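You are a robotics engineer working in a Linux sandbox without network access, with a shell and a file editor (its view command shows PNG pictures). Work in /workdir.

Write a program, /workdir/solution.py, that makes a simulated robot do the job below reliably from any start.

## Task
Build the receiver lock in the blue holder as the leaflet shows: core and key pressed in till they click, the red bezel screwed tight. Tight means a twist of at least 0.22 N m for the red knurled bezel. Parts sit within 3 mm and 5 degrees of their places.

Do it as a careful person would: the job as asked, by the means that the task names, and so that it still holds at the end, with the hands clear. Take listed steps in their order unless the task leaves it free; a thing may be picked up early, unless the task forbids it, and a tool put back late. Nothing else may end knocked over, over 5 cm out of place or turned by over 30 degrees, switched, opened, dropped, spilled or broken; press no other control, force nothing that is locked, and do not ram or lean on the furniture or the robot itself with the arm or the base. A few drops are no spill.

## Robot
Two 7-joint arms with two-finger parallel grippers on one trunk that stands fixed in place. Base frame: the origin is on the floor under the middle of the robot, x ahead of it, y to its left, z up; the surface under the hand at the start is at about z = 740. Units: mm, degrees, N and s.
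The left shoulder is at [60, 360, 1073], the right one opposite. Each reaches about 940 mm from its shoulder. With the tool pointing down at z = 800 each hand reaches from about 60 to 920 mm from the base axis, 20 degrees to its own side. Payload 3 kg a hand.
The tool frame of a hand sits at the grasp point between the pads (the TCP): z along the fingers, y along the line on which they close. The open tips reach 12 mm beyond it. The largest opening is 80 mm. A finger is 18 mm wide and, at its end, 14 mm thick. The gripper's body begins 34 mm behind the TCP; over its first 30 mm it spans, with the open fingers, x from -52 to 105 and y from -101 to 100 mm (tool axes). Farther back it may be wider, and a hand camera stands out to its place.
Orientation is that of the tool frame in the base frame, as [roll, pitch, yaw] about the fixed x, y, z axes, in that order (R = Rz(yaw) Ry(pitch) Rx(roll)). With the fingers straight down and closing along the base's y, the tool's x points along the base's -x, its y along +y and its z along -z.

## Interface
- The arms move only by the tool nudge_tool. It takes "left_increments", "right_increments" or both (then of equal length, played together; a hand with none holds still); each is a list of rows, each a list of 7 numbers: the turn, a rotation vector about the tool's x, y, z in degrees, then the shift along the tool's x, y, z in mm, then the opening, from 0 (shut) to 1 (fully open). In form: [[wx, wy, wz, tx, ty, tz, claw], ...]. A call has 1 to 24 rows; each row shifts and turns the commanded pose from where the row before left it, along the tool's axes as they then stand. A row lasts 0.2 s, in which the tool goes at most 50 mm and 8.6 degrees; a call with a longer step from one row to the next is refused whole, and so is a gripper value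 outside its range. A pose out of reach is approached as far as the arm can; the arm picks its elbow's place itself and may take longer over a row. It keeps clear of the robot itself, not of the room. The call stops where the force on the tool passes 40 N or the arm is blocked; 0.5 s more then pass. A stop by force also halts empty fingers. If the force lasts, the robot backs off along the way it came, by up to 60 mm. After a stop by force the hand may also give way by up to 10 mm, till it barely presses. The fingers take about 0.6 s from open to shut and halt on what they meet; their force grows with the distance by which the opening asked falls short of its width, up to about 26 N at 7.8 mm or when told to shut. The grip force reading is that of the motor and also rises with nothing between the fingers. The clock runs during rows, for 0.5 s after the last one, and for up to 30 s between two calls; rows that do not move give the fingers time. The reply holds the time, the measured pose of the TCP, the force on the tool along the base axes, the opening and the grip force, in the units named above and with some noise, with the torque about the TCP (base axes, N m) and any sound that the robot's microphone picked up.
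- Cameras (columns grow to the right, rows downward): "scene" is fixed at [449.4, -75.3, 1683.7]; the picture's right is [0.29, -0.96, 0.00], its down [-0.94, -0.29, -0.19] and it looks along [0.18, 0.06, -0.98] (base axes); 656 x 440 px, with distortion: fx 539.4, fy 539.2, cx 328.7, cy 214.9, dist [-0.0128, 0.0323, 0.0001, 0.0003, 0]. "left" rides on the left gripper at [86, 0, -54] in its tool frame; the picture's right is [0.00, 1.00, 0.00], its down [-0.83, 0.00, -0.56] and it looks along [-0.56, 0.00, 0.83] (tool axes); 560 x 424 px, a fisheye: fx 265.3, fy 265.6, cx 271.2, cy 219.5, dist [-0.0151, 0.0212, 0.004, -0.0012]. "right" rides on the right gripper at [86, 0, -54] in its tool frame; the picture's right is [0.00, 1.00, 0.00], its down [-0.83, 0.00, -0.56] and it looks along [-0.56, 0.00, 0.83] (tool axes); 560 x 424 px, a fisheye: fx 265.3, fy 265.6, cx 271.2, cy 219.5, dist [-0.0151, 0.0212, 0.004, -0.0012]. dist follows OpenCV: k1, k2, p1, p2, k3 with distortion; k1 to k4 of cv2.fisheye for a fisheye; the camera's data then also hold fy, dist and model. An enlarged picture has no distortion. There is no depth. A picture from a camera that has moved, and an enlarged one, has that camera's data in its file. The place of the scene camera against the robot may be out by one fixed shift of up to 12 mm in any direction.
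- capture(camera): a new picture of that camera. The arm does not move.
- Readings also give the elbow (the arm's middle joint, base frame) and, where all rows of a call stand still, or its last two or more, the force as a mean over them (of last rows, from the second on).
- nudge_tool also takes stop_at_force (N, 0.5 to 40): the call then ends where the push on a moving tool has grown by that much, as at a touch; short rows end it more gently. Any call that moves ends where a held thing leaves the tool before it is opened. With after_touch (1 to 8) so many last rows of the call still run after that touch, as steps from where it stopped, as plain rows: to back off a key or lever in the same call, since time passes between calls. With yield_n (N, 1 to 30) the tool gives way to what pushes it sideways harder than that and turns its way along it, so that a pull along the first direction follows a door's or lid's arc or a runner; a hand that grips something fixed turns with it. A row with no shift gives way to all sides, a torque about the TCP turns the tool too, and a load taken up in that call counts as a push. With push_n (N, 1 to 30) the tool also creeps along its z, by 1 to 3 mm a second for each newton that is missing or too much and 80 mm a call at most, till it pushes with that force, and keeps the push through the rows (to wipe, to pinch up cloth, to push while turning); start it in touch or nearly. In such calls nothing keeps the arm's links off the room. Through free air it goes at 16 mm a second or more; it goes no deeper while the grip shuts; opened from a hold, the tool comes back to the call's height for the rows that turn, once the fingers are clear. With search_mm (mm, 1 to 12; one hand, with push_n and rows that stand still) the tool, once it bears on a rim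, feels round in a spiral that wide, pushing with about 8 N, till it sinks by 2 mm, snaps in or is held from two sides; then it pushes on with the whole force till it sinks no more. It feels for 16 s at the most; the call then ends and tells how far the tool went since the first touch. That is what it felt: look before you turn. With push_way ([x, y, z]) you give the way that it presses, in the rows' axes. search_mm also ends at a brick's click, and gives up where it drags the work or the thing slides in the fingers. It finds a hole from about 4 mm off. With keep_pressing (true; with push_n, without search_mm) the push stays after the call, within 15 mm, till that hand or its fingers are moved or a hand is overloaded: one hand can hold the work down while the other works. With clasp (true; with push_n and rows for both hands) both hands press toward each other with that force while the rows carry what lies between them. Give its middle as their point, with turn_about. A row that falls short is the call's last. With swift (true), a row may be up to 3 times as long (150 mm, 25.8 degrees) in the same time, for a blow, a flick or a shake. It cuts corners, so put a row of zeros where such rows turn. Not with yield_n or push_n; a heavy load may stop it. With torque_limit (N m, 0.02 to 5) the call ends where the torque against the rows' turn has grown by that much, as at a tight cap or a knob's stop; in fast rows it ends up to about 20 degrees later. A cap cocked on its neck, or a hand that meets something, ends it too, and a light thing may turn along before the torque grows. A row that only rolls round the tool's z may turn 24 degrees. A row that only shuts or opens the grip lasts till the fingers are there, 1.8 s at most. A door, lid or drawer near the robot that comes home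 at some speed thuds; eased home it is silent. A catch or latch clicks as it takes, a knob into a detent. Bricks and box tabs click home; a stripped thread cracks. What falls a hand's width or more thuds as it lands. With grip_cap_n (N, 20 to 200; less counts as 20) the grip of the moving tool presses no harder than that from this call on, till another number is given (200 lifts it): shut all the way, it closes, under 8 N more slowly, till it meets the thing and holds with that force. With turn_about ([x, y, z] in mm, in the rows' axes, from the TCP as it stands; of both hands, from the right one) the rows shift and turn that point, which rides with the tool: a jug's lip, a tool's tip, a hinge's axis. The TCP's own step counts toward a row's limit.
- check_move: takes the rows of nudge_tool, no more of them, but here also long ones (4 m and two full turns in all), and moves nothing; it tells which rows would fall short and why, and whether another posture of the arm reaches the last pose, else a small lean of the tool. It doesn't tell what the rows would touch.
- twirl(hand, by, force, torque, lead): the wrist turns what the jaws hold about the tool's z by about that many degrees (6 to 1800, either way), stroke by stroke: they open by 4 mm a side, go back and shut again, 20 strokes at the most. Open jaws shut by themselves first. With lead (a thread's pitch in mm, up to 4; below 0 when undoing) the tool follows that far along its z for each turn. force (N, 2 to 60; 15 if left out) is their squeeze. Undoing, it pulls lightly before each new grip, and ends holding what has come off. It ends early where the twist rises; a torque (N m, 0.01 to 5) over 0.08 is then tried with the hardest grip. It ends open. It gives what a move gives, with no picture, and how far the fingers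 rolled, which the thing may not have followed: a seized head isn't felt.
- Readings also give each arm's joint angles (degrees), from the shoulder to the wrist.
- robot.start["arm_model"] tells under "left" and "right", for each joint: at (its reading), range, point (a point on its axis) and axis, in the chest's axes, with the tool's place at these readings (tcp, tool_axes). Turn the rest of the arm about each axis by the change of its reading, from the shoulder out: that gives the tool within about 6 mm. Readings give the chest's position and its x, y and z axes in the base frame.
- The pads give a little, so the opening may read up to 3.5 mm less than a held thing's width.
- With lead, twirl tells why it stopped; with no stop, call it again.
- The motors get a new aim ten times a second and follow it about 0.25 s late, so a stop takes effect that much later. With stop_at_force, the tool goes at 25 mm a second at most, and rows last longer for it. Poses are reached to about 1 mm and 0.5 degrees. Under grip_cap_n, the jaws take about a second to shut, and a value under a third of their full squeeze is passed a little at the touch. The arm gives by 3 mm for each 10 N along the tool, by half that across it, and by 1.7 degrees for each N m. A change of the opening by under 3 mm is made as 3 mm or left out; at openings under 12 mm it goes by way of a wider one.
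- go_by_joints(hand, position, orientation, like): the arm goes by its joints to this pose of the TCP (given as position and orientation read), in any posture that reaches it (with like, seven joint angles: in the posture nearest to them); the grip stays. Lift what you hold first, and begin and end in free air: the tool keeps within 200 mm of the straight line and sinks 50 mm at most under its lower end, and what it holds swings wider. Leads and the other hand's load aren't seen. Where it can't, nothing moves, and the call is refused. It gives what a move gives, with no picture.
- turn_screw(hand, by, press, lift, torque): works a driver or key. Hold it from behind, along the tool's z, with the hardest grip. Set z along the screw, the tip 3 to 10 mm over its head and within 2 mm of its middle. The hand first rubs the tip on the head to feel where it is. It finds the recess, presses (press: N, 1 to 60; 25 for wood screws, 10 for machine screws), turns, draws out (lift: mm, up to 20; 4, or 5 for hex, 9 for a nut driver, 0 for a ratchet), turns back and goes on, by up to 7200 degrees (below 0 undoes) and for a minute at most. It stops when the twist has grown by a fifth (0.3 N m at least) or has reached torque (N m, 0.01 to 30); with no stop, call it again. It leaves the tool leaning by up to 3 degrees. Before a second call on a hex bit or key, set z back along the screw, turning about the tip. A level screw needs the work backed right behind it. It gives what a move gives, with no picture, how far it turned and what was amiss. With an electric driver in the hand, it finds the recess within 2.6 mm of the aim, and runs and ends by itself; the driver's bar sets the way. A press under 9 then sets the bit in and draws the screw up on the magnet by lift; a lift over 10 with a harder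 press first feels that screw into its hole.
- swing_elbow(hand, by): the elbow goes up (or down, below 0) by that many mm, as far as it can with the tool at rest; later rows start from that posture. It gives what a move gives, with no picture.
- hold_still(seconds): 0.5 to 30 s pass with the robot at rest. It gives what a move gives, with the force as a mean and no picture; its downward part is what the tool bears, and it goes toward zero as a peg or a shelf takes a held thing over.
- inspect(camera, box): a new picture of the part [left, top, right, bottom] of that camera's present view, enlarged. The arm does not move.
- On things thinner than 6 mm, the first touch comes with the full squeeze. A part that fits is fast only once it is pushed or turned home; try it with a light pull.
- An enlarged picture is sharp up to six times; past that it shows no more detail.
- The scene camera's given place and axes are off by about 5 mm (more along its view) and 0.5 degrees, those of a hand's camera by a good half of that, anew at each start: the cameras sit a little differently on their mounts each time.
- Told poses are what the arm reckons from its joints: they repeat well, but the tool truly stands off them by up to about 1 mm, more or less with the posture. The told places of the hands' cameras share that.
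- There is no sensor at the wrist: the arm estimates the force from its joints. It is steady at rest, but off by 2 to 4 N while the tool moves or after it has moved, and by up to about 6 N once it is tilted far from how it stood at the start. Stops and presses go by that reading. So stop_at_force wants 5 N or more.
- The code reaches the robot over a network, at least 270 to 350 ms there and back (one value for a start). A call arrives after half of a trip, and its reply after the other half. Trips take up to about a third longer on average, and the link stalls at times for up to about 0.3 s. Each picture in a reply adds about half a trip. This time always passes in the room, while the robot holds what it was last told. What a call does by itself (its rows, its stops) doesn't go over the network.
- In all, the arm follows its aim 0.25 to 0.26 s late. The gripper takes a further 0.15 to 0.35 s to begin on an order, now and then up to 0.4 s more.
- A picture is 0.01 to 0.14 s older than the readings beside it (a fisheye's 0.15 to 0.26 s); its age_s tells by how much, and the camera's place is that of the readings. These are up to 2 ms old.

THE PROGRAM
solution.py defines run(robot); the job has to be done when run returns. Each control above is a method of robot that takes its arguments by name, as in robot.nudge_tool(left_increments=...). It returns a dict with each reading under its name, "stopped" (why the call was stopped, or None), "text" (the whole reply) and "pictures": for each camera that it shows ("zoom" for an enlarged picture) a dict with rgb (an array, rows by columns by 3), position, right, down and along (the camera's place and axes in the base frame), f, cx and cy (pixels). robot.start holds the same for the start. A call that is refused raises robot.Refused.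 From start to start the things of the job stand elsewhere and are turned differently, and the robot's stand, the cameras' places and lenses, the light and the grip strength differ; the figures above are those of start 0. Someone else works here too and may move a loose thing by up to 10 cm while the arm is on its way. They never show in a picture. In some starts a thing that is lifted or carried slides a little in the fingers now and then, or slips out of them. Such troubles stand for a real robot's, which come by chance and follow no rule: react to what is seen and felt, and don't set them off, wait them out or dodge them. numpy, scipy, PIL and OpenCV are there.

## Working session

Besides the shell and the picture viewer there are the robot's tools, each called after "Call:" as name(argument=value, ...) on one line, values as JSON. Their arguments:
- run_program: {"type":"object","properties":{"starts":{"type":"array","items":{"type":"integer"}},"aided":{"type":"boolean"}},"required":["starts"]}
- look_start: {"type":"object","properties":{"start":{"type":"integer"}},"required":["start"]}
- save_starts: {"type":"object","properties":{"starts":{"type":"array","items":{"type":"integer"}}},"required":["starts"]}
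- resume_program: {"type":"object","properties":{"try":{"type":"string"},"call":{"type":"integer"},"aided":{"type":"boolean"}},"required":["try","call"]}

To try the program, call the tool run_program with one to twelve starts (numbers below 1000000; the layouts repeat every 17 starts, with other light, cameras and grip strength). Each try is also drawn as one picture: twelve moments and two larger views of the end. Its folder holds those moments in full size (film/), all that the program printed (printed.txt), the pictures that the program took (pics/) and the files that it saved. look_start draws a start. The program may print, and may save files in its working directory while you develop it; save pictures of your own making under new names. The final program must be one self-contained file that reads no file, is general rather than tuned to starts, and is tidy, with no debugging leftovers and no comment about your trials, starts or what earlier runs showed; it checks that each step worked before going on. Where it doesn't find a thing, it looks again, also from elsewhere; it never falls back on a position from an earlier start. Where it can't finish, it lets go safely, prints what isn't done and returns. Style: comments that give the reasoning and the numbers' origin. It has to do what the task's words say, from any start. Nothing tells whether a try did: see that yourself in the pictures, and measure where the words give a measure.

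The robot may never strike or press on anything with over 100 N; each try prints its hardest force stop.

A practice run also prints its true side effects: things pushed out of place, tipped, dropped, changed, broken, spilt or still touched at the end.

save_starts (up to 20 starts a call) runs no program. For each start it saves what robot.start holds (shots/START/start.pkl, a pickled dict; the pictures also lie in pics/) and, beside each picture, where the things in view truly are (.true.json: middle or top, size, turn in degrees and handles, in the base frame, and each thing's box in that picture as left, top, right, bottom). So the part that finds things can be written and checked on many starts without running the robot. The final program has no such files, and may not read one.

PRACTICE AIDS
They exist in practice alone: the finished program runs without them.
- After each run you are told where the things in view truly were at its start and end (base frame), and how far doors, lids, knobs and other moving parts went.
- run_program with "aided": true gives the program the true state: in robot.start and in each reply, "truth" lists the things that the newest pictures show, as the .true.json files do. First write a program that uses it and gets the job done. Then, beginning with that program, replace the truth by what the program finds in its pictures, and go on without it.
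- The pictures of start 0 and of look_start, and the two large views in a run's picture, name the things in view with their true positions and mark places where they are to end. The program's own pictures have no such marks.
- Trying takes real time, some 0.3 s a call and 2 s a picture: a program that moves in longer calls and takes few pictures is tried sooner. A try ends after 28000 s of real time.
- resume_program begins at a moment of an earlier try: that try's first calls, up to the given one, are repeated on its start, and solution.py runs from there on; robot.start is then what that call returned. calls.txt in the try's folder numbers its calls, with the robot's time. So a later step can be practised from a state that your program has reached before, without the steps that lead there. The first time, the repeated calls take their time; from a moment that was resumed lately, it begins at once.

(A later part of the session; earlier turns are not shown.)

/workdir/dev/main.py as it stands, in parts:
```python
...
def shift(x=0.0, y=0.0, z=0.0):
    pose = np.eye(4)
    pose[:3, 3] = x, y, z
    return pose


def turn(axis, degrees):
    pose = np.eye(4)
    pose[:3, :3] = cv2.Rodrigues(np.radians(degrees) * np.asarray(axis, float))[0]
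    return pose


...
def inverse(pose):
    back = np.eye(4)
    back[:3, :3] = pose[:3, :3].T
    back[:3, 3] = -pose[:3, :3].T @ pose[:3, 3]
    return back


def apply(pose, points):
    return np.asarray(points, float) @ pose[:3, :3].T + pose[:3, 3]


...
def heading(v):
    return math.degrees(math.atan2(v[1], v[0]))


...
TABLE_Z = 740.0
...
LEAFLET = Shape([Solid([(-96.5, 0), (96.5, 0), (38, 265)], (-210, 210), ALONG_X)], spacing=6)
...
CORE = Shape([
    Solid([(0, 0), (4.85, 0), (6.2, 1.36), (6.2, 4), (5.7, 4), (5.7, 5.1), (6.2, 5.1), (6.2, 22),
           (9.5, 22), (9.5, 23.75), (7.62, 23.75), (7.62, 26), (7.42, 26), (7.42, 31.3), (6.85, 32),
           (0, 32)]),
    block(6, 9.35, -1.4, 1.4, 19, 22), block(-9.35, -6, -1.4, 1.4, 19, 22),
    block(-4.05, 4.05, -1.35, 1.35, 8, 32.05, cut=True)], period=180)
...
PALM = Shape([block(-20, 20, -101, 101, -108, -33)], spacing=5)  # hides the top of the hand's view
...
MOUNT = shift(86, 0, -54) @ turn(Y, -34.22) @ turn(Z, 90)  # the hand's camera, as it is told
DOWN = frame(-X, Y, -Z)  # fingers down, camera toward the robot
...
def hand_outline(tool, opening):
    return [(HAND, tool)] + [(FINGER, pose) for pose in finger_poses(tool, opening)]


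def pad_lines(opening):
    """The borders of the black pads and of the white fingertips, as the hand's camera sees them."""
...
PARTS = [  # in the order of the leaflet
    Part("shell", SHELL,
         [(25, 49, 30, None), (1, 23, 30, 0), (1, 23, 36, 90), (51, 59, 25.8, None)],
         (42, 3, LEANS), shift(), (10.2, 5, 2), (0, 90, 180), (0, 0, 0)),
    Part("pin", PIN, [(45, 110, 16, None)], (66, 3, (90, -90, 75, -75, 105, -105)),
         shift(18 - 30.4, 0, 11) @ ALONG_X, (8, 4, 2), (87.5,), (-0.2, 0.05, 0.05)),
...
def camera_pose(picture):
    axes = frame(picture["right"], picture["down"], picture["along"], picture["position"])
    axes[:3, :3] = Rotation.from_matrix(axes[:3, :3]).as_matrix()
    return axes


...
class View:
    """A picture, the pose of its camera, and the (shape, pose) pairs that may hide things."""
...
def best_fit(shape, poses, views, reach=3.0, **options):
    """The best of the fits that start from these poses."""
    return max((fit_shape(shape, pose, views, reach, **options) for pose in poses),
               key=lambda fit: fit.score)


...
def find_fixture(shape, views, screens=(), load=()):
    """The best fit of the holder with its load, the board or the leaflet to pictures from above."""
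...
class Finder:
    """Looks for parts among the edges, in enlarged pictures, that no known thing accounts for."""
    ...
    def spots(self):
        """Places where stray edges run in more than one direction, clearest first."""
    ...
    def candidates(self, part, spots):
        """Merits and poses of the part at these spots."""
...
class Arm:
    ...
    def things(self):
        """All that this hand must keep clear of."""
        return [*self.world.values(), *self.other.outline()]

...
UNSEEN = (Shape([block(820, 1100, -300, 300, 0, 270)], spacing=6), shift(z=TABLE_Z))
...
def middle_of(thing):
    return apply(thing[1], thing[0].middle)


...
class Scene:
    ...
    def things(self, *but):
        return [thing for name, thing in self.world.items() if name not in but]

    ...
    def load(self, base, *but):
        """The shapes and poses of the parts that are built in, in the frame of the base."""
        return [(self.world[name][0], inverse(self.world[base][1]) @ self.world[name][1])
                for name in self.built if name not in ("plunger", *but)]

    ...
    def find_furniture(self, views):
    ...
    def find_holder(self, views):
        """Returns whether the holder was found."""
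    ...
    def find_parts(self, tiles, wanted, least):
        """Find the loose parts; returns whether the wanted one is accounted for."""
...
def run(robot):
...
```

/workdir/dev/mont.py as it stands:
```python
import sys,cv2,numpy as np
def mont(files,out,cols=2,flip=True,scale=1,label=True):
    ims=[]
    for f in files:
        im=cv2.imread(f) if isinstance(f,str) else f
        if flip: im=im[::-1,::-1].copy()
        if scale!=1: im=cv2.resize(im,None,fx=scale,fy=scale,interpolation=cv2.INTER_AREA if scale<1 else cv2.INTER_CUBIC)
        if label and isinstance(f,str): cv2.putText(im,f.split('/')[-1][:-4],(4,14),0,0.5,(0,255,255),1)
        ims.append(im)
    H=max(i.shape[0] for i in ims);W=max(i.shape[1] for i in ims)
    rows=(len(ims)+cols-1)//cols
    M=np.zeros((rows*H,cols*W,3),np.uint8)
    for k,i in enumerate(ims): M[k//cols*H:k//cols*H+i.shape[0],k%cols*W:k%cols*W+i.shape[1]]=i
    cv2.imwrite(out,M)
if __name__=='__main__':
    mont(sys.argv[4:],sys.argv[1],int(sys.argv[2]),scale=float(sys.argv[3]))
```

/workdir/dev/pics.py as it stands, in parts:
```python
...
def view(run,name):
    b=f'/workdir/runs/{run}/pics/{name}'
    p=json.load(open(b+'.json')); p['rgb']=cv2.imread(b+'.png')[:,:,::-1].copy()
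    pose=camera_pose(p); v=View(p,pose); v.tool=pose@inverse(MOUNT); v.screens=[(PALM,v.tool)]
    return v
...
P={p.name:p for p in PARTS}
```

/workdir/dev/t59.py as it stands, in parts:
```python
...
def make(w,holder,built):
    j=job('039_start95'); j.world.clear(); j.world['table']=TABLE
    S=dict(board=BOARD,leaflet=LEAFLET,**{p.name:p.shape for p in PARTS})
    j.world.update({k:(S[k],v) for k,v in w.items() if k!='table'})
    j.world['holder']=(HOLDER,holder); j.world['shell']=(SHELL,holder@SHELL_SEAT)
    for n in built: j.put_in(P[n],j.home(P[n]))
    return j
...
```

View /workdir/runs/045_start127/film.png

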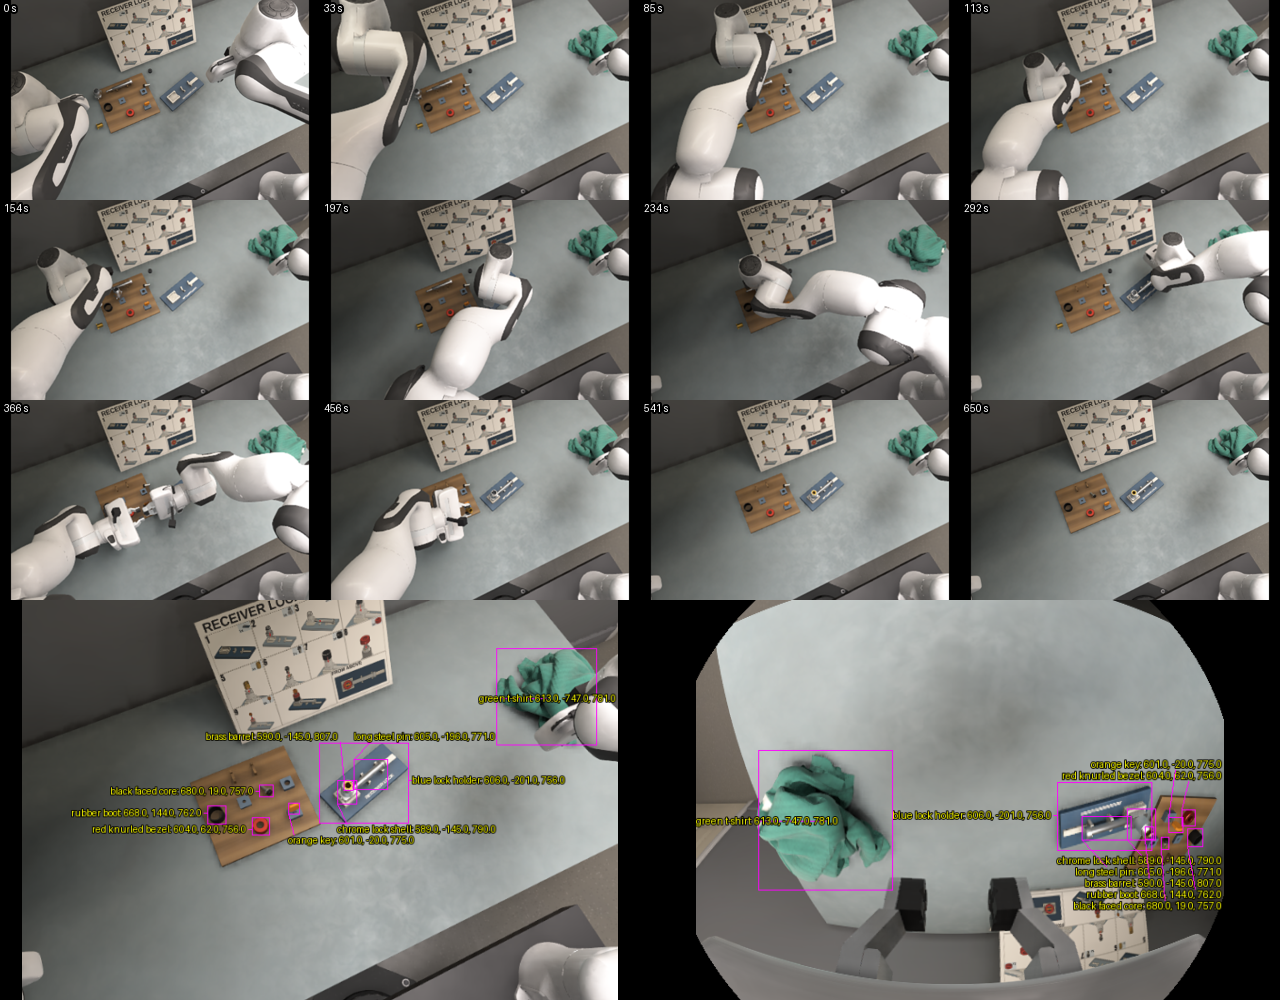

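```bash
cd /workdir/dev; cat pics.py; cat t59.py; sed -n 832,1046p ../solution.py; ls ../runs/045_start127/pics | grep png | tail -36 | tr '\n' ' '
```

```text
"""views from the saved pictures of an unaided run"""
import json,cv2
from off import *
def view(run,name):
    b=f'/workdir/runs/{run}/pics/{name}'
    p=json.load(open(b+'.json')); p['rgb']=cv2.imread(b+'.png')[:,:,::-1].copy()
    pose=camera_pose(p); v=View(p,pose); v.tool=pose@inverse(MOUNT); v.screens=[(PALM,v.tool)]
    return v
def draw(v,things,out=None):
    im=v.rgb[:,:,::-1].copy()
    for sh,po in things:
        pts,_=v.edges_of(sh,po)
        for u in v.project(apply(po,pts)): cv2.circle(im,(int(u[0]),int(u[1])),1,(0,255,0),-1)
    if out: cv2.imwrite(out,im)
    return im
P={p.name:p for p in PARTS}
from pics import *
import time,pickle
def make(w,holder,built):
    j=job('039_start95'); j.world.clear(); j.world['table']=TABLE
    S=dict(board=BOARD,leaflet=LEAFLET,**{p.name:p.shape for p in PARTS})
    j.world.update({k:(S[k],v) for k,v in w.items() if k!='table'})
    j.world['holder']=(HOLDER,holder); j.world['shell']=(SHELL,holder@SHELL_SEAT)
    for n in built: j.put_in(P[n],j.home(P[n]))
    return j
if __name__=='__main__':
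    j=make(pickle.load(open('/tmp/w106.pkl','rb')),shift(638,-205,TABLE_Z)@turn(Z,18),['shell','pin','plunger','barrel'])
    part=P['core']; pose=j.world['core'][1]
    t=time.time(); print(j.choose(part),time.time()-t)
    g=lifting_grips(part,pose); print(len(g),len(fitting(part,g,1.2)),len(fitting(part,g,0)))
    for arm in j.arms:
        r=reachable(arm,pose,g); print(arm.side,len(r))
        for but in ((),('key',),('bezel',),('board',),('key','bezel')):
          for slack in (1.2,0):
            w=list(with_room(part,pose,r,j.things('core',*but),slack)); print(but,slack,len(w),[round(float(x.cost),1) for x in w[:3]])
# Finding things on the table
# ----------------------------------------------------------------------------


def table_grid(cell, height):
    """Points over all of the table that the arms reach; rows go along y, columns along x."""
    x, y = np.meshgrid(np.arange(330, 1040, cell), np.arange(-440, 600, cell))
    return np.stack([x, y, np.full(x.shape, TABLE_Z + height)], axis=-1)


def peaks(image, apart, least):
    """The places (row, column) of the image's local maxima, highest first."""
    top = (image == cv2.dilate(image, np.ones((2 * apart + 1,) * 2))) & (image > least)
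    return np.argwhere(top)[np.argsort(-image[top])]


def find_rectangles(view, screens, spans, height, yaws):
    """Poses, best first, at which the sides of a level rectangle lie on edges in the picture."""
    cell = 3.0
    grid = table_grid(cell, height)
    shown = view.shows(grid.reshape(-1, 3), screens).reshape(grid.shape[:2]).astype(np.uint8)
    plan = sample(cv2.GaussianBlur(view.rgb, (0, 0), 0.7), view.project(grid))
    tensor = gradient_tensor(plan, 1.0, shown > 0) * cv2.erode(shown, np.ones((7, 7)))[..., None]
    corners, scores = np.array(rectangle(*spans.ravel())) / cell, []
    half = math.ceil(np.linalg.norm(corners, axis=1).max())
    for yaw in yaws:
        ends, score = corners @ turn(Z, yaw)[:2, :2].T + half, 0
        for k in (0, 1):
            power = edge_strength(tensor, turn(Z, yaw)[:2, 1 - k])
            sides = np.zeros((2 * half + 1,) * 2, np.float32)
            for a, b in (ends[[k, k + 1]], ends[[k + 2, (k + 3) % 4]]):
                along = np.rint(a + stations(300, 1)[:, None] * (b - a)).astype(int)
                np.add.at(sides, (along[:, 1], along[:, 0]), math.dist(a, b))
            score += cv2.filter2D((power / (power + 1)).astype(np.float32), -1, sides,
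                                  borderType=cv2.BORDER_CONSTANT)
        scores.append(score)
    best = np.argmax(scores, axis=0)
    return [shift(*grid[row, column, :2], TABLE_Z) @ turn(Z, yaws[best[row, column]])
            for row, column in peaks(np.max(scores, axis=0), 4, 0)[:3]]


def find_fixture(shape, views, screens=(), load=()):
    """The best fit of the holder with its load, the board or the leaflet to pictures from above."""
    spans = np.array([shape.low, shape.high]).T[:2]
    height, yaws, turns = 12, range(0, 180, 3), (0, 180)
    if shape is LEAFLET:  # it faces the robot, and only its foot lies on the table
        height, yaws, turns = 0, range(-136, -43, 2), (0,)
        spans[1, 1] = spans[1, 0] + 1.5
    fine = Group([(shape, np.eye(4)), *load])
    coarse = Group([*fine.members, (PLATE, np.eye(4))]) if shape is HOLDER else fine
    wide = [view for view in views if view.lens.get("model") == "fisheye"]
    level = dict(trust=((0.1, 0.1, 5), (15, 15, 0.5)), slip=1.5, screens=screens)
    fits = [fit_shape(coarse, pose @ turn(Z, angle), wide, reach=14, finest=2.5, **level)
            for view in wide for pose in find_rectangles(view, screens, spans, height, yaws)
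            for angle in turns]
    fits.sort(key=lambda fit: -fit.score)
    return max((fit_shape(fine, fit.pose, views, reach=6, finest=0.8, **level) for fit in fits[:4]),
               key=lambda fit: fit.score)


def on_level(eye, points, z):
    """Where the lines of sight through the points meet the level."""
    return eye + (points - eye) * (z - eye[2]) / (points[..., 2:] - eye[2])


def settle(shape, pose, eye, ground):
    """The pose, moved along the line of sight till the shape rests on the ground."""
    sight = unit(apply(pose, shape.middle) - eye)
    poses = np.array([shift(*(step * sight)) @ pose for step in np.arange(-45, 40, 1.5)])
    return poses[np.argmax(clearance(poses, shape.skin[::7], ground, limit=1) < 0)]


def lay(part, pose):
    """The pose, turned about the part's middle to the nearest lean at which the part can rest."""
    lean = angle_between(pose[:3, 2], Z)
    change = min((stance - lean for stance in part.stances), key=abs)
    level = unit(np.cross(Z, pose[:3, 2]))
    return about(apply(pose, part.shape.middle), turn(level, change)) @ pose


class Finder:
    """Looks for parts among the edges, in enlarged pictures, that no known thing accounts for."""

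    CELL = 2.0

    def __init__(self, views, fixtures, mistakes):
        self.views, self.ground, self.mistakes = views, [TABLE, *fixtures], mistakes
        self.grid = table_grid(self.CELL, 16)  # about the height of a part's middle
        holders = [pose for shape, pose in fixtures if shape is HOLDER]
        printed = [(LABEL, pose) for pose in holders] + [f for f in fixtures if f[0] is LEAFLET]
        known = [*fixtures, *((PLATE, pose) for pose in holders)]
        self.plans = [self.stray_edges(view, printed, known) for view in views]

    def cells(self, view, points):
        """Column and row of the grid's cells that lie in line with the points."""
        places = on_level(view.eye, points, self.grid[0, 0, 2]) - self.grid[0, 0]
        return np.clip(np.rint(places[:, :2] / self.CELL), 0,
                       np.array(self.grid.shape[1::-1]) - 1).astype(np.int32)

    def stray_edges(self, view, printed, known):
        """A plan of the edges' directions, less all print and the edges of known things."""
        tensor = gradient_tensor(view.rgb, 1.5)
        power = tensor[..., :1] + tensor[..., 2:]
        tensor *= np.clip(power / 3 - 0.3, 0, 1) / (power + 1e-6)  # all clear edges count alike
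        tensor = cv2.GaussianBlur(tensor, (0, 0), 2)
        feet = on_level(view.eye, self.grid, TABLE_Z).reshape(-1, 3)
        free = view.shows(feet, printed).reshape(self.grid.shape[:2]).astype(np.uint8)
        for shape, pose in known:
            columns, rows = self.cells(view, apply(pose, view.edges_of(shape, pose)[0])).T
            free[rows, columns] = 0
        return sample(tensor, view.project(self.grid)) * cv2.erode(free, np.ones((4, 4)))[..., None]

    def spots(self):
        """Places where stray edges run in more than one direction, clearest first."""
        bends = []
        for plan in self.plans:
            xx, xy, yy = cv2.split(cv2.GaussianBlur(plan, (0, 0), 9 / self.CELL))
            bends.append(xx + yy - np.hypot(xx - yy, 2 * xy))
        # A grey plunger on the grey table gives 0.09, the bare table under 0.01.
        return [self.grid[tuple(cell)] for cell in peaks(np.max(bends, axis=0), 6, 0.04)[:25]]

    def gaps(self, view, shape, pose):
        """How far each cell of the grid lies outside the shape's outline in the view."""
        outside = np.ones(self.grid.shape[:2], np.uint8)
        outline = cv2.convexHull(self.cells(view, apply(pose, shape.skin[::3])))
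        cv2.fillConvexPoly(outside, outline, 0)
        return self.CELL * cv2.distanceTransform(outside, cv2.DIST_L2, 3)

    def strike_out(self, shape, pose):
        for view, plan in zip(self.views, self.plans):
            plan[self.gaps(view, shape, pose) < 4] = 0

    def best_view(self, point):
        """The number of the view that shows the point nearest to its middle."""
        return np.argmin([np.abs(view.project(point) / view.rgb.shape[1::-1] - 0.5).max()
                          + (not view.shows(point[None])[0]) for view in self.views])

    def rate(self, part, pose):
        """A fit from this pose, and its merit: 0.35 to 0.75 for the right thing.

        Its edges are to be there, as stray ones; its colour is to be right; and no edges are to
        run on beyond its outline, as they do where it was fitted to a piece of something bigger.
        """
        shape, k = part.shape, self.best_view(apply(pose, part.shape.middle))
        view, density = self.views[k], self.plans[k][..., 0] + self.plans[k][..., 2]
        pose = fit_shape(shape, pose, [view], reach=max(4, shape.radius / 8), finest=2, slip=0.01,
                         trust=(10, 4), screens=self.ground[1:]).pose
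        fit = fit_shape(shape, pose, [view], finest=0.5, slip=0.01, trust=(10, 2),
                        screens=self.ground[1:])
        skin = apply(fit.pose, shape.skin[::5])
        shown = view.shows(skin, self.ground[1:])
        if shown.mean() < 0.45:
            return -np.inf, fit.pose
        gaps = self.gaps(view, shape, fit.pose)
        colour = np.median(sample(view.rgb, view.project(skin[shown])[None])[0], axis=0)
        red, green, blue = np.log(colour / view.grey + 0.01)
        tint = np.array([(red + green + blue) / 3, min(red - green, 0.7), green - blue])
        off_colour = (((tint - part.tint) / [0.5, 0.15, 0.15]) ** 2).sum()
        mistaken = sum(name == part.name and math.dist(place, apply(fit.pose, shape.middle)) < 15
                       for name, place in self.mistakes)
        merit = (fit.share - 0.15) * math.sqrt(fit.length / shape.radius / 10) - 0.04 * off_colour \
            + 0.5 * density[gaps <= 3].mean() - 0.5 * density[(gaps > 3) & (gaps < 9)].mean()
        return merit - 0.12 * mistaken, fit.pose

    def candidates(self, part, spots):
        """Merits and poses of the part at these spots."""
        shape, found = part.shape, []
        for spot in spots:
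            view = self.views[self.best_view(spot)]
            if shape is PIN:  # its spots are its ends
                guesses = [lay(part, guess)
                           for guess in guess_poses(shape, view, spot, shape.radius, 4, (90, 90))]
            else:
                guesses = guess_poses(shape, view, spot, max(20, 0.7 * shape.radius), 3)
            found += [self.rate(part, settle(shape, guess, view.eye, self.ground))
                      for guess in guesses]
        return found

    def find(self, hints, least):
        """Poses by name, of the parts that show with at least that merit.

        The hints map the parts that are wanted to their likely poses.
        """
        poses, options = {}, {}
        for part, likely in hints.items():
            options[part] = [self.rate(part, pose) for pose in likely]
            merit, pose = max(options[part], key=lambda entry: entry[0], default=(0, None))
            if merit > 0.33:
                poses[part.name] = pose
                self.strike_out(part.shape, pose)
                del options[part]
        spots = self.spots()
        for part in options:
            options[part] = sorted(options[part] + self.candidates(part, spots),
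                                   key=lambda entry: -entry[0])

        def lead(part):
            """By how much the best place for the part beats the next."""
            places = [apply(pose, part.shape.middle) for _, pose in options[part]]
            return options[part][0][0] - max([0] + [
                merit for (merit, _), place in zip(options[part], places)
                if math.dist(place, places[0]) > 20])

        # The part that is surest gets its place first; a plunger, say, also fits the core's head.
        while options := {part: found for part, found in options.items()
                          if found and found[0][0] > least}:
            part = max(options, key=lead)
            poses[part.name] = pose = options.pop(part)[0][1]
            view = self.views[self.best_view(apply(pose, part.shape.middle))]
            gaps = self.gaps(view, part.shape, pose).T
            for other, found in options.items():
                found[:] = [(merit, pose) for merit, pose in found if gaps[tuple(
                    self.cells(view, apply(pose, [other.shape.middle]))[0])] > 4]
        return poses

236_zoom.png 240_zoom.png 243_zoom.png 251_zoom.png 256_zoom.png 260_zoom.png 263_zoom.png 276_zoom.png 278_zoom.png 282_zoom.png 293_zoom.png 295_zoom.png 297_zoom.png 302_zoom.png 305_zoom.png 313_zoom.png 320_right.png 321_zoom.png 322_zoom.png 323_zoom.png 324_zoom.png 327_left.png 328_zoom.png 329_zoom.png 330_zoom.png 331_zoom.png 335_right.png 336_zoom.png 337_zoom.png 338_zoom.png 339_zoom.png 342_left.png 343_zoom.png 344_zoom.png 345_zoom.png 346_zoom.png 
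```

```bash
cd /workdir; sed -n 262,290p runs/045_start127/calls.txt | tr '\n' '|'; python3 - <<'E'
import glob,os,subprocess
fs=sorted(f for f in glob.glob('runs/045_start127/pics/*.png') if int(os.path.basename(f)[:3])>=313)
print([os.path.basename(f) for f in fs])
fs=[f for f in fs if 'zoom' in f]
subprocess.run(['python3','dev/mont.py','/tmp/m.png','5','0.5']+fs)
E
cat dev/off.py
```

```text
262 540.7 s go_by_joints|263 542.4 s nudge_tool|264 546.8 s go_by_joints|265 547.1 s inspect|266 549.5 s nudge_tool|267 550.8 s nudge_tool|268 551.1 s inspect|269 553.9 s nudge_tool|270 555.5 s nudge_tool|271 557.2 s nudge_tool|272 558.7 s nudge_tool|273 560.0 s nudge_tool|274 561.6 s nudge_tool|275 563.9 s nudge_tool|276 564.2 s inspect|277 567.2 s nudge_tool|278 569.9 s go_by_joints|279 571.9 s nudge_tool|280 574.9 s go_by_joints|281 578.5 s go_by_joints|282 578.8 s capture|283 579.3 s inspect|284 579.9 s inspect|285 580.4 s inspect|286 581.0 s inspect|287 584.5 s go_by_joints|288 587.8 s go_by_joints|289 588.2 s capture|290 588.8 s inspect|['313_zoom.png', '320_right.png', '321_zoom.png', '322_zoom.png', '323_zoom.png', '324_zoom.png', '327_left.png', '328_zoom.png', '329_zoom.png', '330_zoom.png', '331_zoom.png', '335_right.png', '336_zoom.png', '337_zoom.png', '338_zoom.png', '339_zoom.png', '342_left.png', '343_zoom.png', '344_zoom.png', '345_zoom.png', '346_zoom.png']
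"""offline helpers for dumps"""
import main,glob,numpy as np,sys
from main import *
np.set_printoptions(precision=2,suppress=True,linewidth=170)
main.GRIPPED_BOOT=BOOT
LOG=[]
main.dump=lambda *a,**k:None
realshot=main.shot
main.shot=lambda *a,**k:None
main.log=lambda *a:LOG.append(a)
def scene(d):
    s=Job.__new__(Job); s.world=dict(d['world']); s.built=dict(d['built']); s.examined=set(); s.doubtful=set(); s.troubles=0; s.doubts=0; s.arms=[]
    for v in d.get('views',[]):
        if not any(x[0] is PALM for x in v.screens): v.screens.insert(0,(PALM,v.tool))
    return s
def dumps(pat,tag):
    for f in sorted(glob.glob(f'/workdir/runs/{pat}/d*_{tag}.pkl')): yield f[14:-4],undump(f)
def job(run,d=None):
    """a Job with arms as they stood at the start of that run, both parked"""
    import pickle,cv2
    n,k,o=pickle.load(open(f'/workdir/runs/{run}/log.pkl','rb'))
    for p in o['pictures'].values(): p['rgb']=cv2.imdecode(p['rgb'],1)
    class R: start=o; Refused=KeyError
    j=Job(R)
    for a in j.arms:
        spot=shift(440, 500 if a.side == "left" else -500, 1030) @ DOWN
        a.readings[a.side+'_position']=spot[:3,3].tolist(); a.readings[a.side+'_joint angles']=a.kinematics.solve(spot)[0][0].tolist()
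    if d: j.world.clear(); j.world.update(d['world']); j.built=dict(d['built'])
    return j
```

View /tmp/m.png

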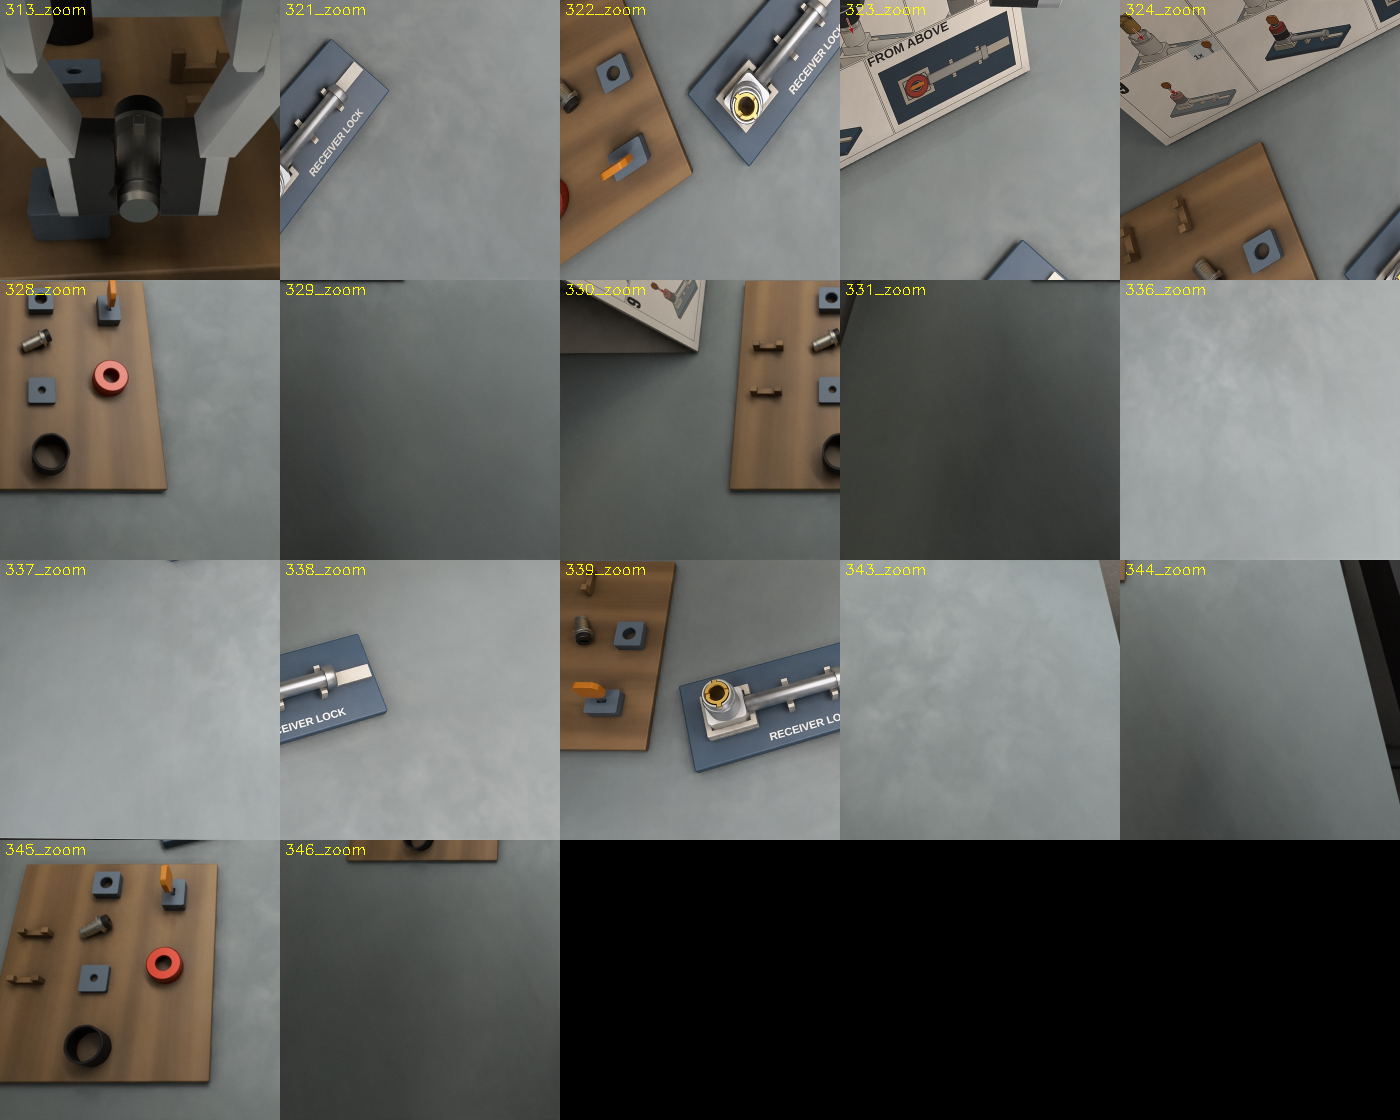

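```bash
cd /workdir/dev; cat > t60.py <<'E'
from t59 import *
run='045_start127'
def group(k,side):
    vs=[view(run,f'{k:03d}_{side}')]+[view(run,f'{k+i:03d}_zoom') for i in range(1,5)]
    for v in vs: v.grey=np.median([t.rgb[::8,::8] for t in vs[1:]],axis=(0,1,2))
    return vs
def setup():
    j=make({},shift(606,-201,TABLE_Z)@turn(Z,-73),['shell','pin','plunger','barrel'])
    j.world['leaflet']=UNSEEN
    return j
if __name__=='__main__':
    j=setup()
    wide,tiles=[],[]
    for ks in ((320,327),(335,342)):
        for k,s in zip(ks,('right','left')):
            g=group(k,s); wide+=g[:1]; tiles+=g[1:]
        j.find_furniture(wide+tiles); print('holder',j.find_holder(wide+tiles))
        for n in ('leaflet','board','holder'): print(n,j.world[n][1][:3,3],heading(j.world[n][1][:3,0]))
        loose=[p for p in PARTS if p.name not in j.built]
        f=Finder(tiles,j.things('table',*(p.name for p in loose)),[])
        sp=f.spots(); print('spots',np.array(sp)[:,:2].tolist())
        c=sorted(f.candidates(P['core'],sp),key=lambda e:-e[0])
        for m,p in c[:6]: print(round(m,2),apply(p,CORE.middle),p[:3,2])
        print(j.find_parts(tiles,P['core'],0.2),{n:middle_of(j.world[n]) for n in ('core','boot','bezel','key') if n in j.world})
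E
time python3 t60.py
```

```text
holder True
leaflet [ 928.08 -185.32  739.97] -89.40342904448086
board [665.36  56.02 739.7 ] -90.2729933856969
holder [ 608.04 -197.89  740.34] -71.61772690582502
spots [[594.0, 64.0], [610.0, 56.0], [658.0, 152.0], [678.0, 142.0], [670.0, 14.0], [696.0, 30.0], [600.0, -26.0], [822.0, 28.0], [824.0, -386.0], [884.0, -440.0], [762.0, 38.0]]
0.46 [679.55  19.1  757.9 ] [-0.91 -0.37  0.18]
0.46 [679.56  19.12 757.9 ] [-0.91 -0.38  0.18]
0.45 [679.57  19.14 757.92] [-0.91 -0.38  0.18]
0.45 [679.58  19.21 758.09] [-0.91 -0.38  0.18]
0.43 [679.67  19.89 759.35] [-0.91 -0.38  0.17]
0.4 [679.7   19.04 758.08] [-0.9  -0.39  0.18]
True {'core': array([679.55,  19.1 , 757.9 ]), 'boot': array([667.36, 143.79, 759.53]), 'bezel': array([603.23,  62.26, 756.76]), 'key': array([602.91, -16.37, 775.17])}
holder True
leaflet [ 919.61 -183.72  740.24] -90.16679586397466
board [664.86  55.64 739.28] -90.16667277406322
holder [ 605.38 -198.36  740.09] -73.37515224237617
spots [[680.0, 20.0], [596.0, 58.0], [614.0, 64.0], [658.0, 152.0], [678.0, 142.0], [600.0, -28.0], [616.0, 16.0], [822.0, 32.0], [762.0, 170.0], [762.0, 38.0], [560.0, 174.0], [884.0, -440.0]]
0.42 [680.92  17.88 754.89] [-0.9  -0.41  0.13]
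0.4 [680.41  18.55 756.27] [-0.9  -0.41  0.12]
0.39 [680.83  18.   755.14] [-0.9  -0.41  0.13]
0.12 [608.31 -19.9  772.78] [-0.14 -0.93 -0.33]
0.12 [608.07 -19.78 772.42] [-0.16 -0.93 -0.34]
0.1 [664.92 147.83 765.11] [-0.16  0.28  0.94]
True {'core': array([679.94,  19.13, 757.5 ]), 'boot': array([668.49, 143.73, 759.5 ]), 'bezel': array([603.65,  61.81, 755.63]), 'key': array([602.49, -16.04, 774.42])}
real	0m52.856s
user	1m12.621s
sys	0m1.646s
```

```bash
cd /workdir/dev; ls ../runs/045_start127/pics | grep png | head -22 | tr '\n' ' '; cat > t61.py <<'E'
from t60 import *
def calib(name):
    v=view(run,name); v.screens=[]; lines=pad_lines(79.9)
    starts=[v.tool@shift(*o) for o in product(range(-12,13,3),repeat=3)]
    fit=best_fit(lines,starts,[v],2.5,finest=0.3,trust=(0.01,5),slip=0.01)
    return inverse(fit.pose)@v.tool@MOUNT, fit.share
M={}
for s,n in (('right','002_zoom'),('left','005_zoom')):
    M[s],sh=calib(n); print(s,(inverse(MOUNT)@M[s])[:3,3],sh)
def cview(name,side,opening):
    b=f'/workdir/runs/{run}/pics/{name}'
    p=json.load(open(b+'.json')); p['rgb']=cv2.imread(b+'.png')[:,:,::-1].copy()
    tool=camera_pose(p)@inverse(MOUNT)
    spot=shift(440,-500 if side=='left' else 500,1030)@DOWN
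    v=View(p,tool@M[side],[(PALM,tool),*hand_outline(tool,opening)[1:],*hand_outline(spot,40)]); v.tool=tool
    return v
def cgroup(k,side,opening):
    vs=[cview(f'{k:03d}_{side}',side,opening)]+[cview(f'{k+i:03d}_zoom',side,opening) for i in range(1,5)]
    for v in vs: v.grey=np.median([t.rgb[::8,::8] for t in vs[1:]],axis=(0,1,2))
    return vs
if __name__=='__main__':
    j=setup(); wide,tiles=[],[]
    for ks in ((320,327),(335,342)):
        for k,s in zip(ks,('right','left')):
            g=cgroup(k,s,29 if s=='right' else 0); wide+=g[:1]; tiles+=g[1:]
        L=find_fixture(LEAFLET,wide+tiles); print('leaflet share',L.share,L.score,L.length)
        j.find_furniture(wide+tiles); print('holder',j.find_holder(wide+tiles))
        for n in ('leaflet','board','holder'): print(n,j.world[n][1][:3,3],heading(j.world[n][1][:3,0]))
        print(j.find_parts(tiles,P['core'],0.2),{n:middle_of(j.world[n]) for n in ('core','boot','bezel','key') if n in j.world})
        for n in ('core',): j.world.pop(n,None)
E
time python3 t61.py
```

```text
000_left.png 000_right.png 000_scene.png 002_zoom.png 005_zoom.png 009_right.png 010_zoom.png 011_zoom.png 012_zoom.png 013_zoom.png 018_left.png 019_zoom.png 020_zoom.png 021_zoom.png 022_zoom.png 025_zoom.png 027_zoom.png 030_zoom.png 034_zoom.png 040_zoom.png 043_zoom.png 053_zoom.png right [-2.66  0.13 -0.83] 0.8311367721412707
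left [-1.3  -0.77 -0.12] 0.738241397613092
leaflet share 0.32309127195757004 -2.690872804242994 1919.4178619865422
holder False
leaflet [643.41 -31.32 739.99] -90.07589641808612
board [664.    58.32 739.86] 89.55997990766471
holder [ 606. -201.  740.] -73.0
True {'core': array([856.12,  -7.13, 755.2 ]), 'bezel': array([ 864.71, -280.85,  756.3 ])}
leaflet share 0.30110247201577595 -4.889752798422403 3848.700285564849
holder True
leaflet [656.06 -31.18 740.  ] -90.15104306611805
board [663.95  58.74 740.05] -90.22386406998692
holder [ 604.49 -200.71  740.45] -73.42044824286286
True {'core': array([856.12,  -7.13, 755.2 ]), 'bezel': array([ 864.71, -280.85,  756.3 ])}
real	1m44.646s
user	1m58.165s
sys	0m3.565s
```

```bash
cd /workdir; sed -n 383,432p solution.py; sed -n 576,716p solution.py; sed -n 807,830p solution.py; grep -h -o "receiver lock leaflet middle [^;]*" -r runs/*/printed.txt 2>/dev/null | head -3; ls shots | head -30
```

```text
# The things, in mm, as measured in enlarged pictures taken from several sides.
# A part's z is its axis, pointing up as it is built in; its x lies along the holder.
# ----------------------------------------------------------------------------

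TABLE_Z = 740.0
TABLE = (Shape([block(0, 1500, -1000, 1000, -200, 0)]), shift(z=TABLE_Z))
ALONG_X = frame(Y, Z, X)  # for outlines in y and z
ALONG_Y = frame(X, Z, -Y)  # for outlines in x and z


def both_sides(half):
    """An outline from its right half, which runs upward."""
    return half + [(-x, y) for x, y in reversed(half) if x]


def v_rest(x, y, half):
    return Solid(both_sides(half), (x - 3.05, x + 3.05), shift(y=y) @ ALONG_X)


POCKET_X = -57.5
HOLDER = Shape([
    block(-102.5, 102.5, -45, 45, 0, 15, blunt=True),
    block(-81.55, -33.45, -21.05, 21.05, 15, 19.8),
    Solid([(POCKET_X + x, y) for x, y in [
        (24.05, 10.25), (24.05, 21.05), (-24.05, 21.05), (-24.05, -21.05), (24.05, -21.05),
        (24.05, -10.25), (18.7, -10.25), (18.7, -15.7), (-18.7, -15.7), (-18.7, 15.7),
        (18.7, 15.7), (18.7, 10.25)]], (19.8, 30)),
    *[v_rest(x, 0, [(15.1, 15), (15.1, 31.8), (12.1, 31.8), (0, 19.5)]) for x in (1.55, 45.55)],
    block(48.65, 98.7, -7.1, 7.1, 15, 18.5)], spacing=1.5)

PLATE = Shape([block(-102, 102, -44.5, 44.5, 0, 14.5)], spacing=3)  # its rounded edges, from afar
LABEL = Shape([block(-48, 58, -42, -25, 12, 16)], spacing=1.5)  # its lettering

BOARD = Shape([
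    block(-120, 120, -110, 110, 0, 9),
    block(59, 91, -77, -53, 9, 23), block(71, 79, -66.5, -63.5, 9, 23.1, cut=True, blunt=True),
    block(74, 102, -4, 24, 9, 21), block(-34, -6, -4, 24, 9, 16),
    Solid([(0, 9), (6.8, 9), (6.8, 21.1), (0, 21.1)], pose=shift(88, 10), cut=True),
    Solid([(0, 9), (3.8, 9), (3.8, 16.1), (0, 16.1)], pose=shift(-20, 10), cut=True),
    *[v_rest(x, 78, [(16, 9), (16, 24), (10, 24), (0, 13.7)]) for x in (-22, 30)]], spacing=2.5)

LEAFLET = Shape([Solid([(-96.5, 0), (96.5, 0), (38, 265)], (-210, 210), ALONG_X)], spacing=6)

SHELL = Shape([
    block(-18, 18, -15, 15, 0, 24, radius=4),
    Solid([(10.1, 24), (14.96, 24), (14.96, 49), (13.96, 50), (12.9, 50), (12.9, 59.3), (12.2, 60),
           (10.9, 60), (10.1, 59.2)]),
    Solid([(0, -18), (6, -18), (6, 18), (0, 18)], pose=shift(z=11) @ ALONG_X, cut=True),
    Solid([(0, 20), (10.1, 20), (10.1, 25), (0, 25)], cut=True, blunt=True),
    block(-2.46, 2.46, 9.8, 12.9, 55.8, 60.1, cut=True),
def sample(image, places, outside=0):
    places = np.clip(places, -1e4, 1e4).astype(np.float32)
    return cv2.remap(image, places[..., 0], places[..., 1], cv2.INTER_LINEAR,
                     borderValue=(outside,) * 3)


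def gradient_tensor(image, blur, valid=...):
    """Products of the colour gradient (xx, xy, yy), in units of what counts as an edge."""
    smooth = cv2.GaussianBlur(image.astype(np.float32), (0, 0), blur)
    gx, gy = (cv2.Sobel(smooth, cv2.CV_32F, k, 1 - k, scale=0.125) for k in (1, 0))
    tensor = np.stack([(a * b).mean(axis=2) for a, b in ((gx, gx), (gx, gy), (gy, gy))], axis=2)
    grain = math.sqrt(np.median((tensor[..., 0] + tensor[..., 2])[valid]))
    # A step of 4 % of the brightness counts, so that dark things get their due.
    level = 1.5 * grain + 0.04 * (smooth.mean(axis=2, keepdims=True) + 15) / (2.5 * blur)
    return tensor / level ** 2


def edge_strength(tensor, normals):
    """0 to 1 for an edge across the normal; edges over 30 degrees askew count nothing."""
    nx, ny = normals[..., 0], normals[..., 1]
    across = tensor[..., 0] * nx * nx + 2 * tensor[..., 1] * nx * ny + tensor[..., 2] * ny * ny
    return np.maximum(4 * across - 3 * (tensor[..., 0] + tensor[..., 2]), 0)


class View:
    """A picture, the pose of its camera, and the (shape, pose) pairs that may hide things."""

    def __init__(self, picture, pose, screens=()):
        self.lens, self.rgb, self.pose, self.screens = picture, picture["rgb"], pose, list(screens)
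        self.tensors = {}

    @property
    def eye(self):
        return self.pose[:3, 3]

    def project(self, points):
        return pixels(self.lens, apply(inverse(self.pose), points))

    def shows(self, points, screens=()):
        height, width = self.rgb.shape[:2]
        u, v = self.project(points).T
        shown = (u > 3) & (v > 3) & (u < width - 4) & (v < height - 4)
        shown[shown] = ~hidden([*self.screens, *screens], points[shown], self.eye)
        return shown

    def edges_of(self, shape, pose, screens=()):
        """The shape's edge points and directions, in its own frame, that this picture shows."""
        points, directions = shape.edges_from(apply(inverse(pose), self.eye))
        shown = self.shows(apply(pose, points), screens)
        return points[shown], directions[shown]

    def match(self, points, directions, reach):
        """For each edge point: the way across it, how far off (mm) an edge lies, how clearly."""
        sight = points - self.eye
        ways = np.cross(directions, unit(sight))
        seen_length = np.linalg.norm(ways, axis=1)
        ways = unit(ways)
        places = self.project(points)
        tangents = unit(self.project(points + directions) - places)
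        normals = tangents[:, ::-1] * [1, -1]
        gain = ((self.project(points + ways) - places) * normals).sum(axis=1)  # pixels a mm
        stride = 2 ** max(0, math.ceil(math.log2(reach * np.median(np.abs(gain)) / 9)))
        if stride not in self.tensors:
            self.tensors[stride] = gradient_tensor(self.rgb, 0.4 + 0.7 * stride)
        offsets = stride * np.arange(-12.0, 13.0)
        tensor = sample(self.tensors[stride], places[:, None] + offsets[:, None] * normals[:, None])
        power = np.sqrt(edge_strength(tensor, normals[:, None]))
        left, middle, right = power[:, :-2], power[:, 1:-1], power[:, 2:]
        peaks = (middle > left) & (middle >= right)
        fraction = 0.5 * (right - left) / np.where(peaks, 2 * middle - left - right, 1e9)
        gaps = (offsets[1:-1] + stride * fraction) / np.where(gain, gain, 1e-9)[:, None]
        merit = peaks * middle ** 2 / (middle ** 2 + 1) * np.exp(-(gaps / reach) ** 2)
        best = np.arange(len(points)), merit.argmax(axis=1)
        return ways, gaps[best], merit[best], seen_length


class Fit:
    """A pose with its evidence: the share of the edges found, and their length in mm."""

    def __init__(self, pose, share=0.0, length=0.0, weight=None, slips=(0 * Z,)):
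        self.pose, self.share, self.length = pose, share, length
        self.weight, self.slips = weight, slips

    @property
    def score(self):
        # Clutter alone matches about a third of any edges; only what is above that counts.
        # Fits that stay under that are ranked by their share, lest the least visible one win.
        return (self.share - 0.35) * (self.length if self.share > 0.35 else 100)


def fit_shape(shape, pose, views, reach=2.0, finest=0.25, trust=(20.0, 10.0), axes=np.eye(3),
              slip=0.4, screens=()):
    """Move the pose till the shape's edges lie on the pictures' edges.

    The search narrows from reach to finest (mm). trust says how far the given pose may be
    out, in degrees and mm, each as one number or as one for each of the axes. Every view may
    slip by about so many mm, since the arm's true place is off by that, differently each time.
    """
    first, count = pose, len(views)
    spread = np.concatenate([np.radians(np.broadcast_to(trust[0], 3)),
                             np.broadcast_to(trust[1], 3)])
    to_axes = np.kron(np.eye(2), axes.T) / spread[:, None]
    slips = np.zeros((count, 3))
    rounds = max(1, math.ceil(math.log(reach / finest) / math.log(1.5)) + 1)
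    for k, width in enumerate([*np.geomspace(reach, finest, rounds), finest, finest]):
        if k % 3 == 0:
            shown = [view.edges_of(shape, pose, screens) for view in views]
        middle = apply(pose, shape.middle)
        blocks, gaps, merits, lengths = [], [], [], []
        for n, (view, (points, directions)) in enumerate(zip(views, shown)):
            if len(points) < 5:
                continue
            points = apply(pose, points)
            ways, gap, merit, length = view.match(points + slips[n], directions @ pose[:3, :3].T,
                                                  width)
            rows = np.zeros((len(points), 6 + 3 * count))
            rows[:, :3], rows[:, 3:6] = np.cross(points - middle, ways), ways
            rows[:, 6 + 3 * n:9 + 3 * n] = ways
            blocks.append(rows), gaps.append(gap), merits.append(merit), lengths.append(length)
        if not blocks:
            return Fit(first)
        rows, gaps = np.vstack(blocks), np.concatenate(gaps)
        merits, lengths = np.concatenate(merits), np.concatenate(lengths)
        drift = np.concatenate([np.radians(turn_of(pose @ inverse(first))),
                                middle - apply(first, shape.middle)])
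        prior = np.eye(6 + 3 * count) / slip ** 2
        prior[:6, :6] = to_axes.T @ to_axes
        pull = -prior @ np.concatenate([drift, slips.ravel()])
        step = np.zeros(len(prior))
        for _ in range(3):
            misfit = (gaps - rows @ step) / (0.5 * width)
            weights = merits * lengths / (1 + misfit ** 2) / width ** 2
            weight = rows.T @ (rows * weights[:, None])
            step = np.linalg.solve(weight + prior, rows.T @ (weights * gaps) + pull)
        pose = about(middle, twist(step[:6])) @ pose
        slips += step[6:].reshape(count, 3)
    return Fit(pose, merits @ lengths / lengths.sum(), shape.spacing * lengths.sum(),
               weight[:6, :6], slips)


@cache
def around(pose, axes, step):
    """The pose and its eight neighbours in the plane of the first two axes, as starts for fits."""
    return [shift(*(axes[:3, :2] @ way)) @ pose for way in product((0, -step, step), repeat=2)]


def best_fit(shape, poses, views, reach=3.0, **options):
    """The best of the fits that start from these poses."""
    return max((fit_shape(shape, pose, views, reach, **options) for pose in poses),
               key=lambda fit: fit.score)


def best_roll(shape, fit, views, **options):
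    """The fit, or a clearly better one at another roll about the shape's axis.

    The lugs of barrel and core are too small to draw a fit round from afar. Where they show,
    the right roll scores 10 to 40 more than others; where they don't, all are within 3.
    """
    if shape not in (BARREL, CORE):
        return fit
    rolled = best_fit(shape, [fit.pose @ turn(Z, roll) for roll in range(0, 180, 15)], views, 1.2,
                      **options)
    return rolled if rolled.score > fit.score + 4 else fit


0
1
10
11
12
13
14
15
16
2
3
4
5
6
7
8
9
```

```bash
cd /workdir; python3 dev/mont.py /tmp/m.png 2 1 runs/045_start127/pics/{009_right,018_left,320_right,327_left,335_right,342_left}.png
```

```text
(no output)
```

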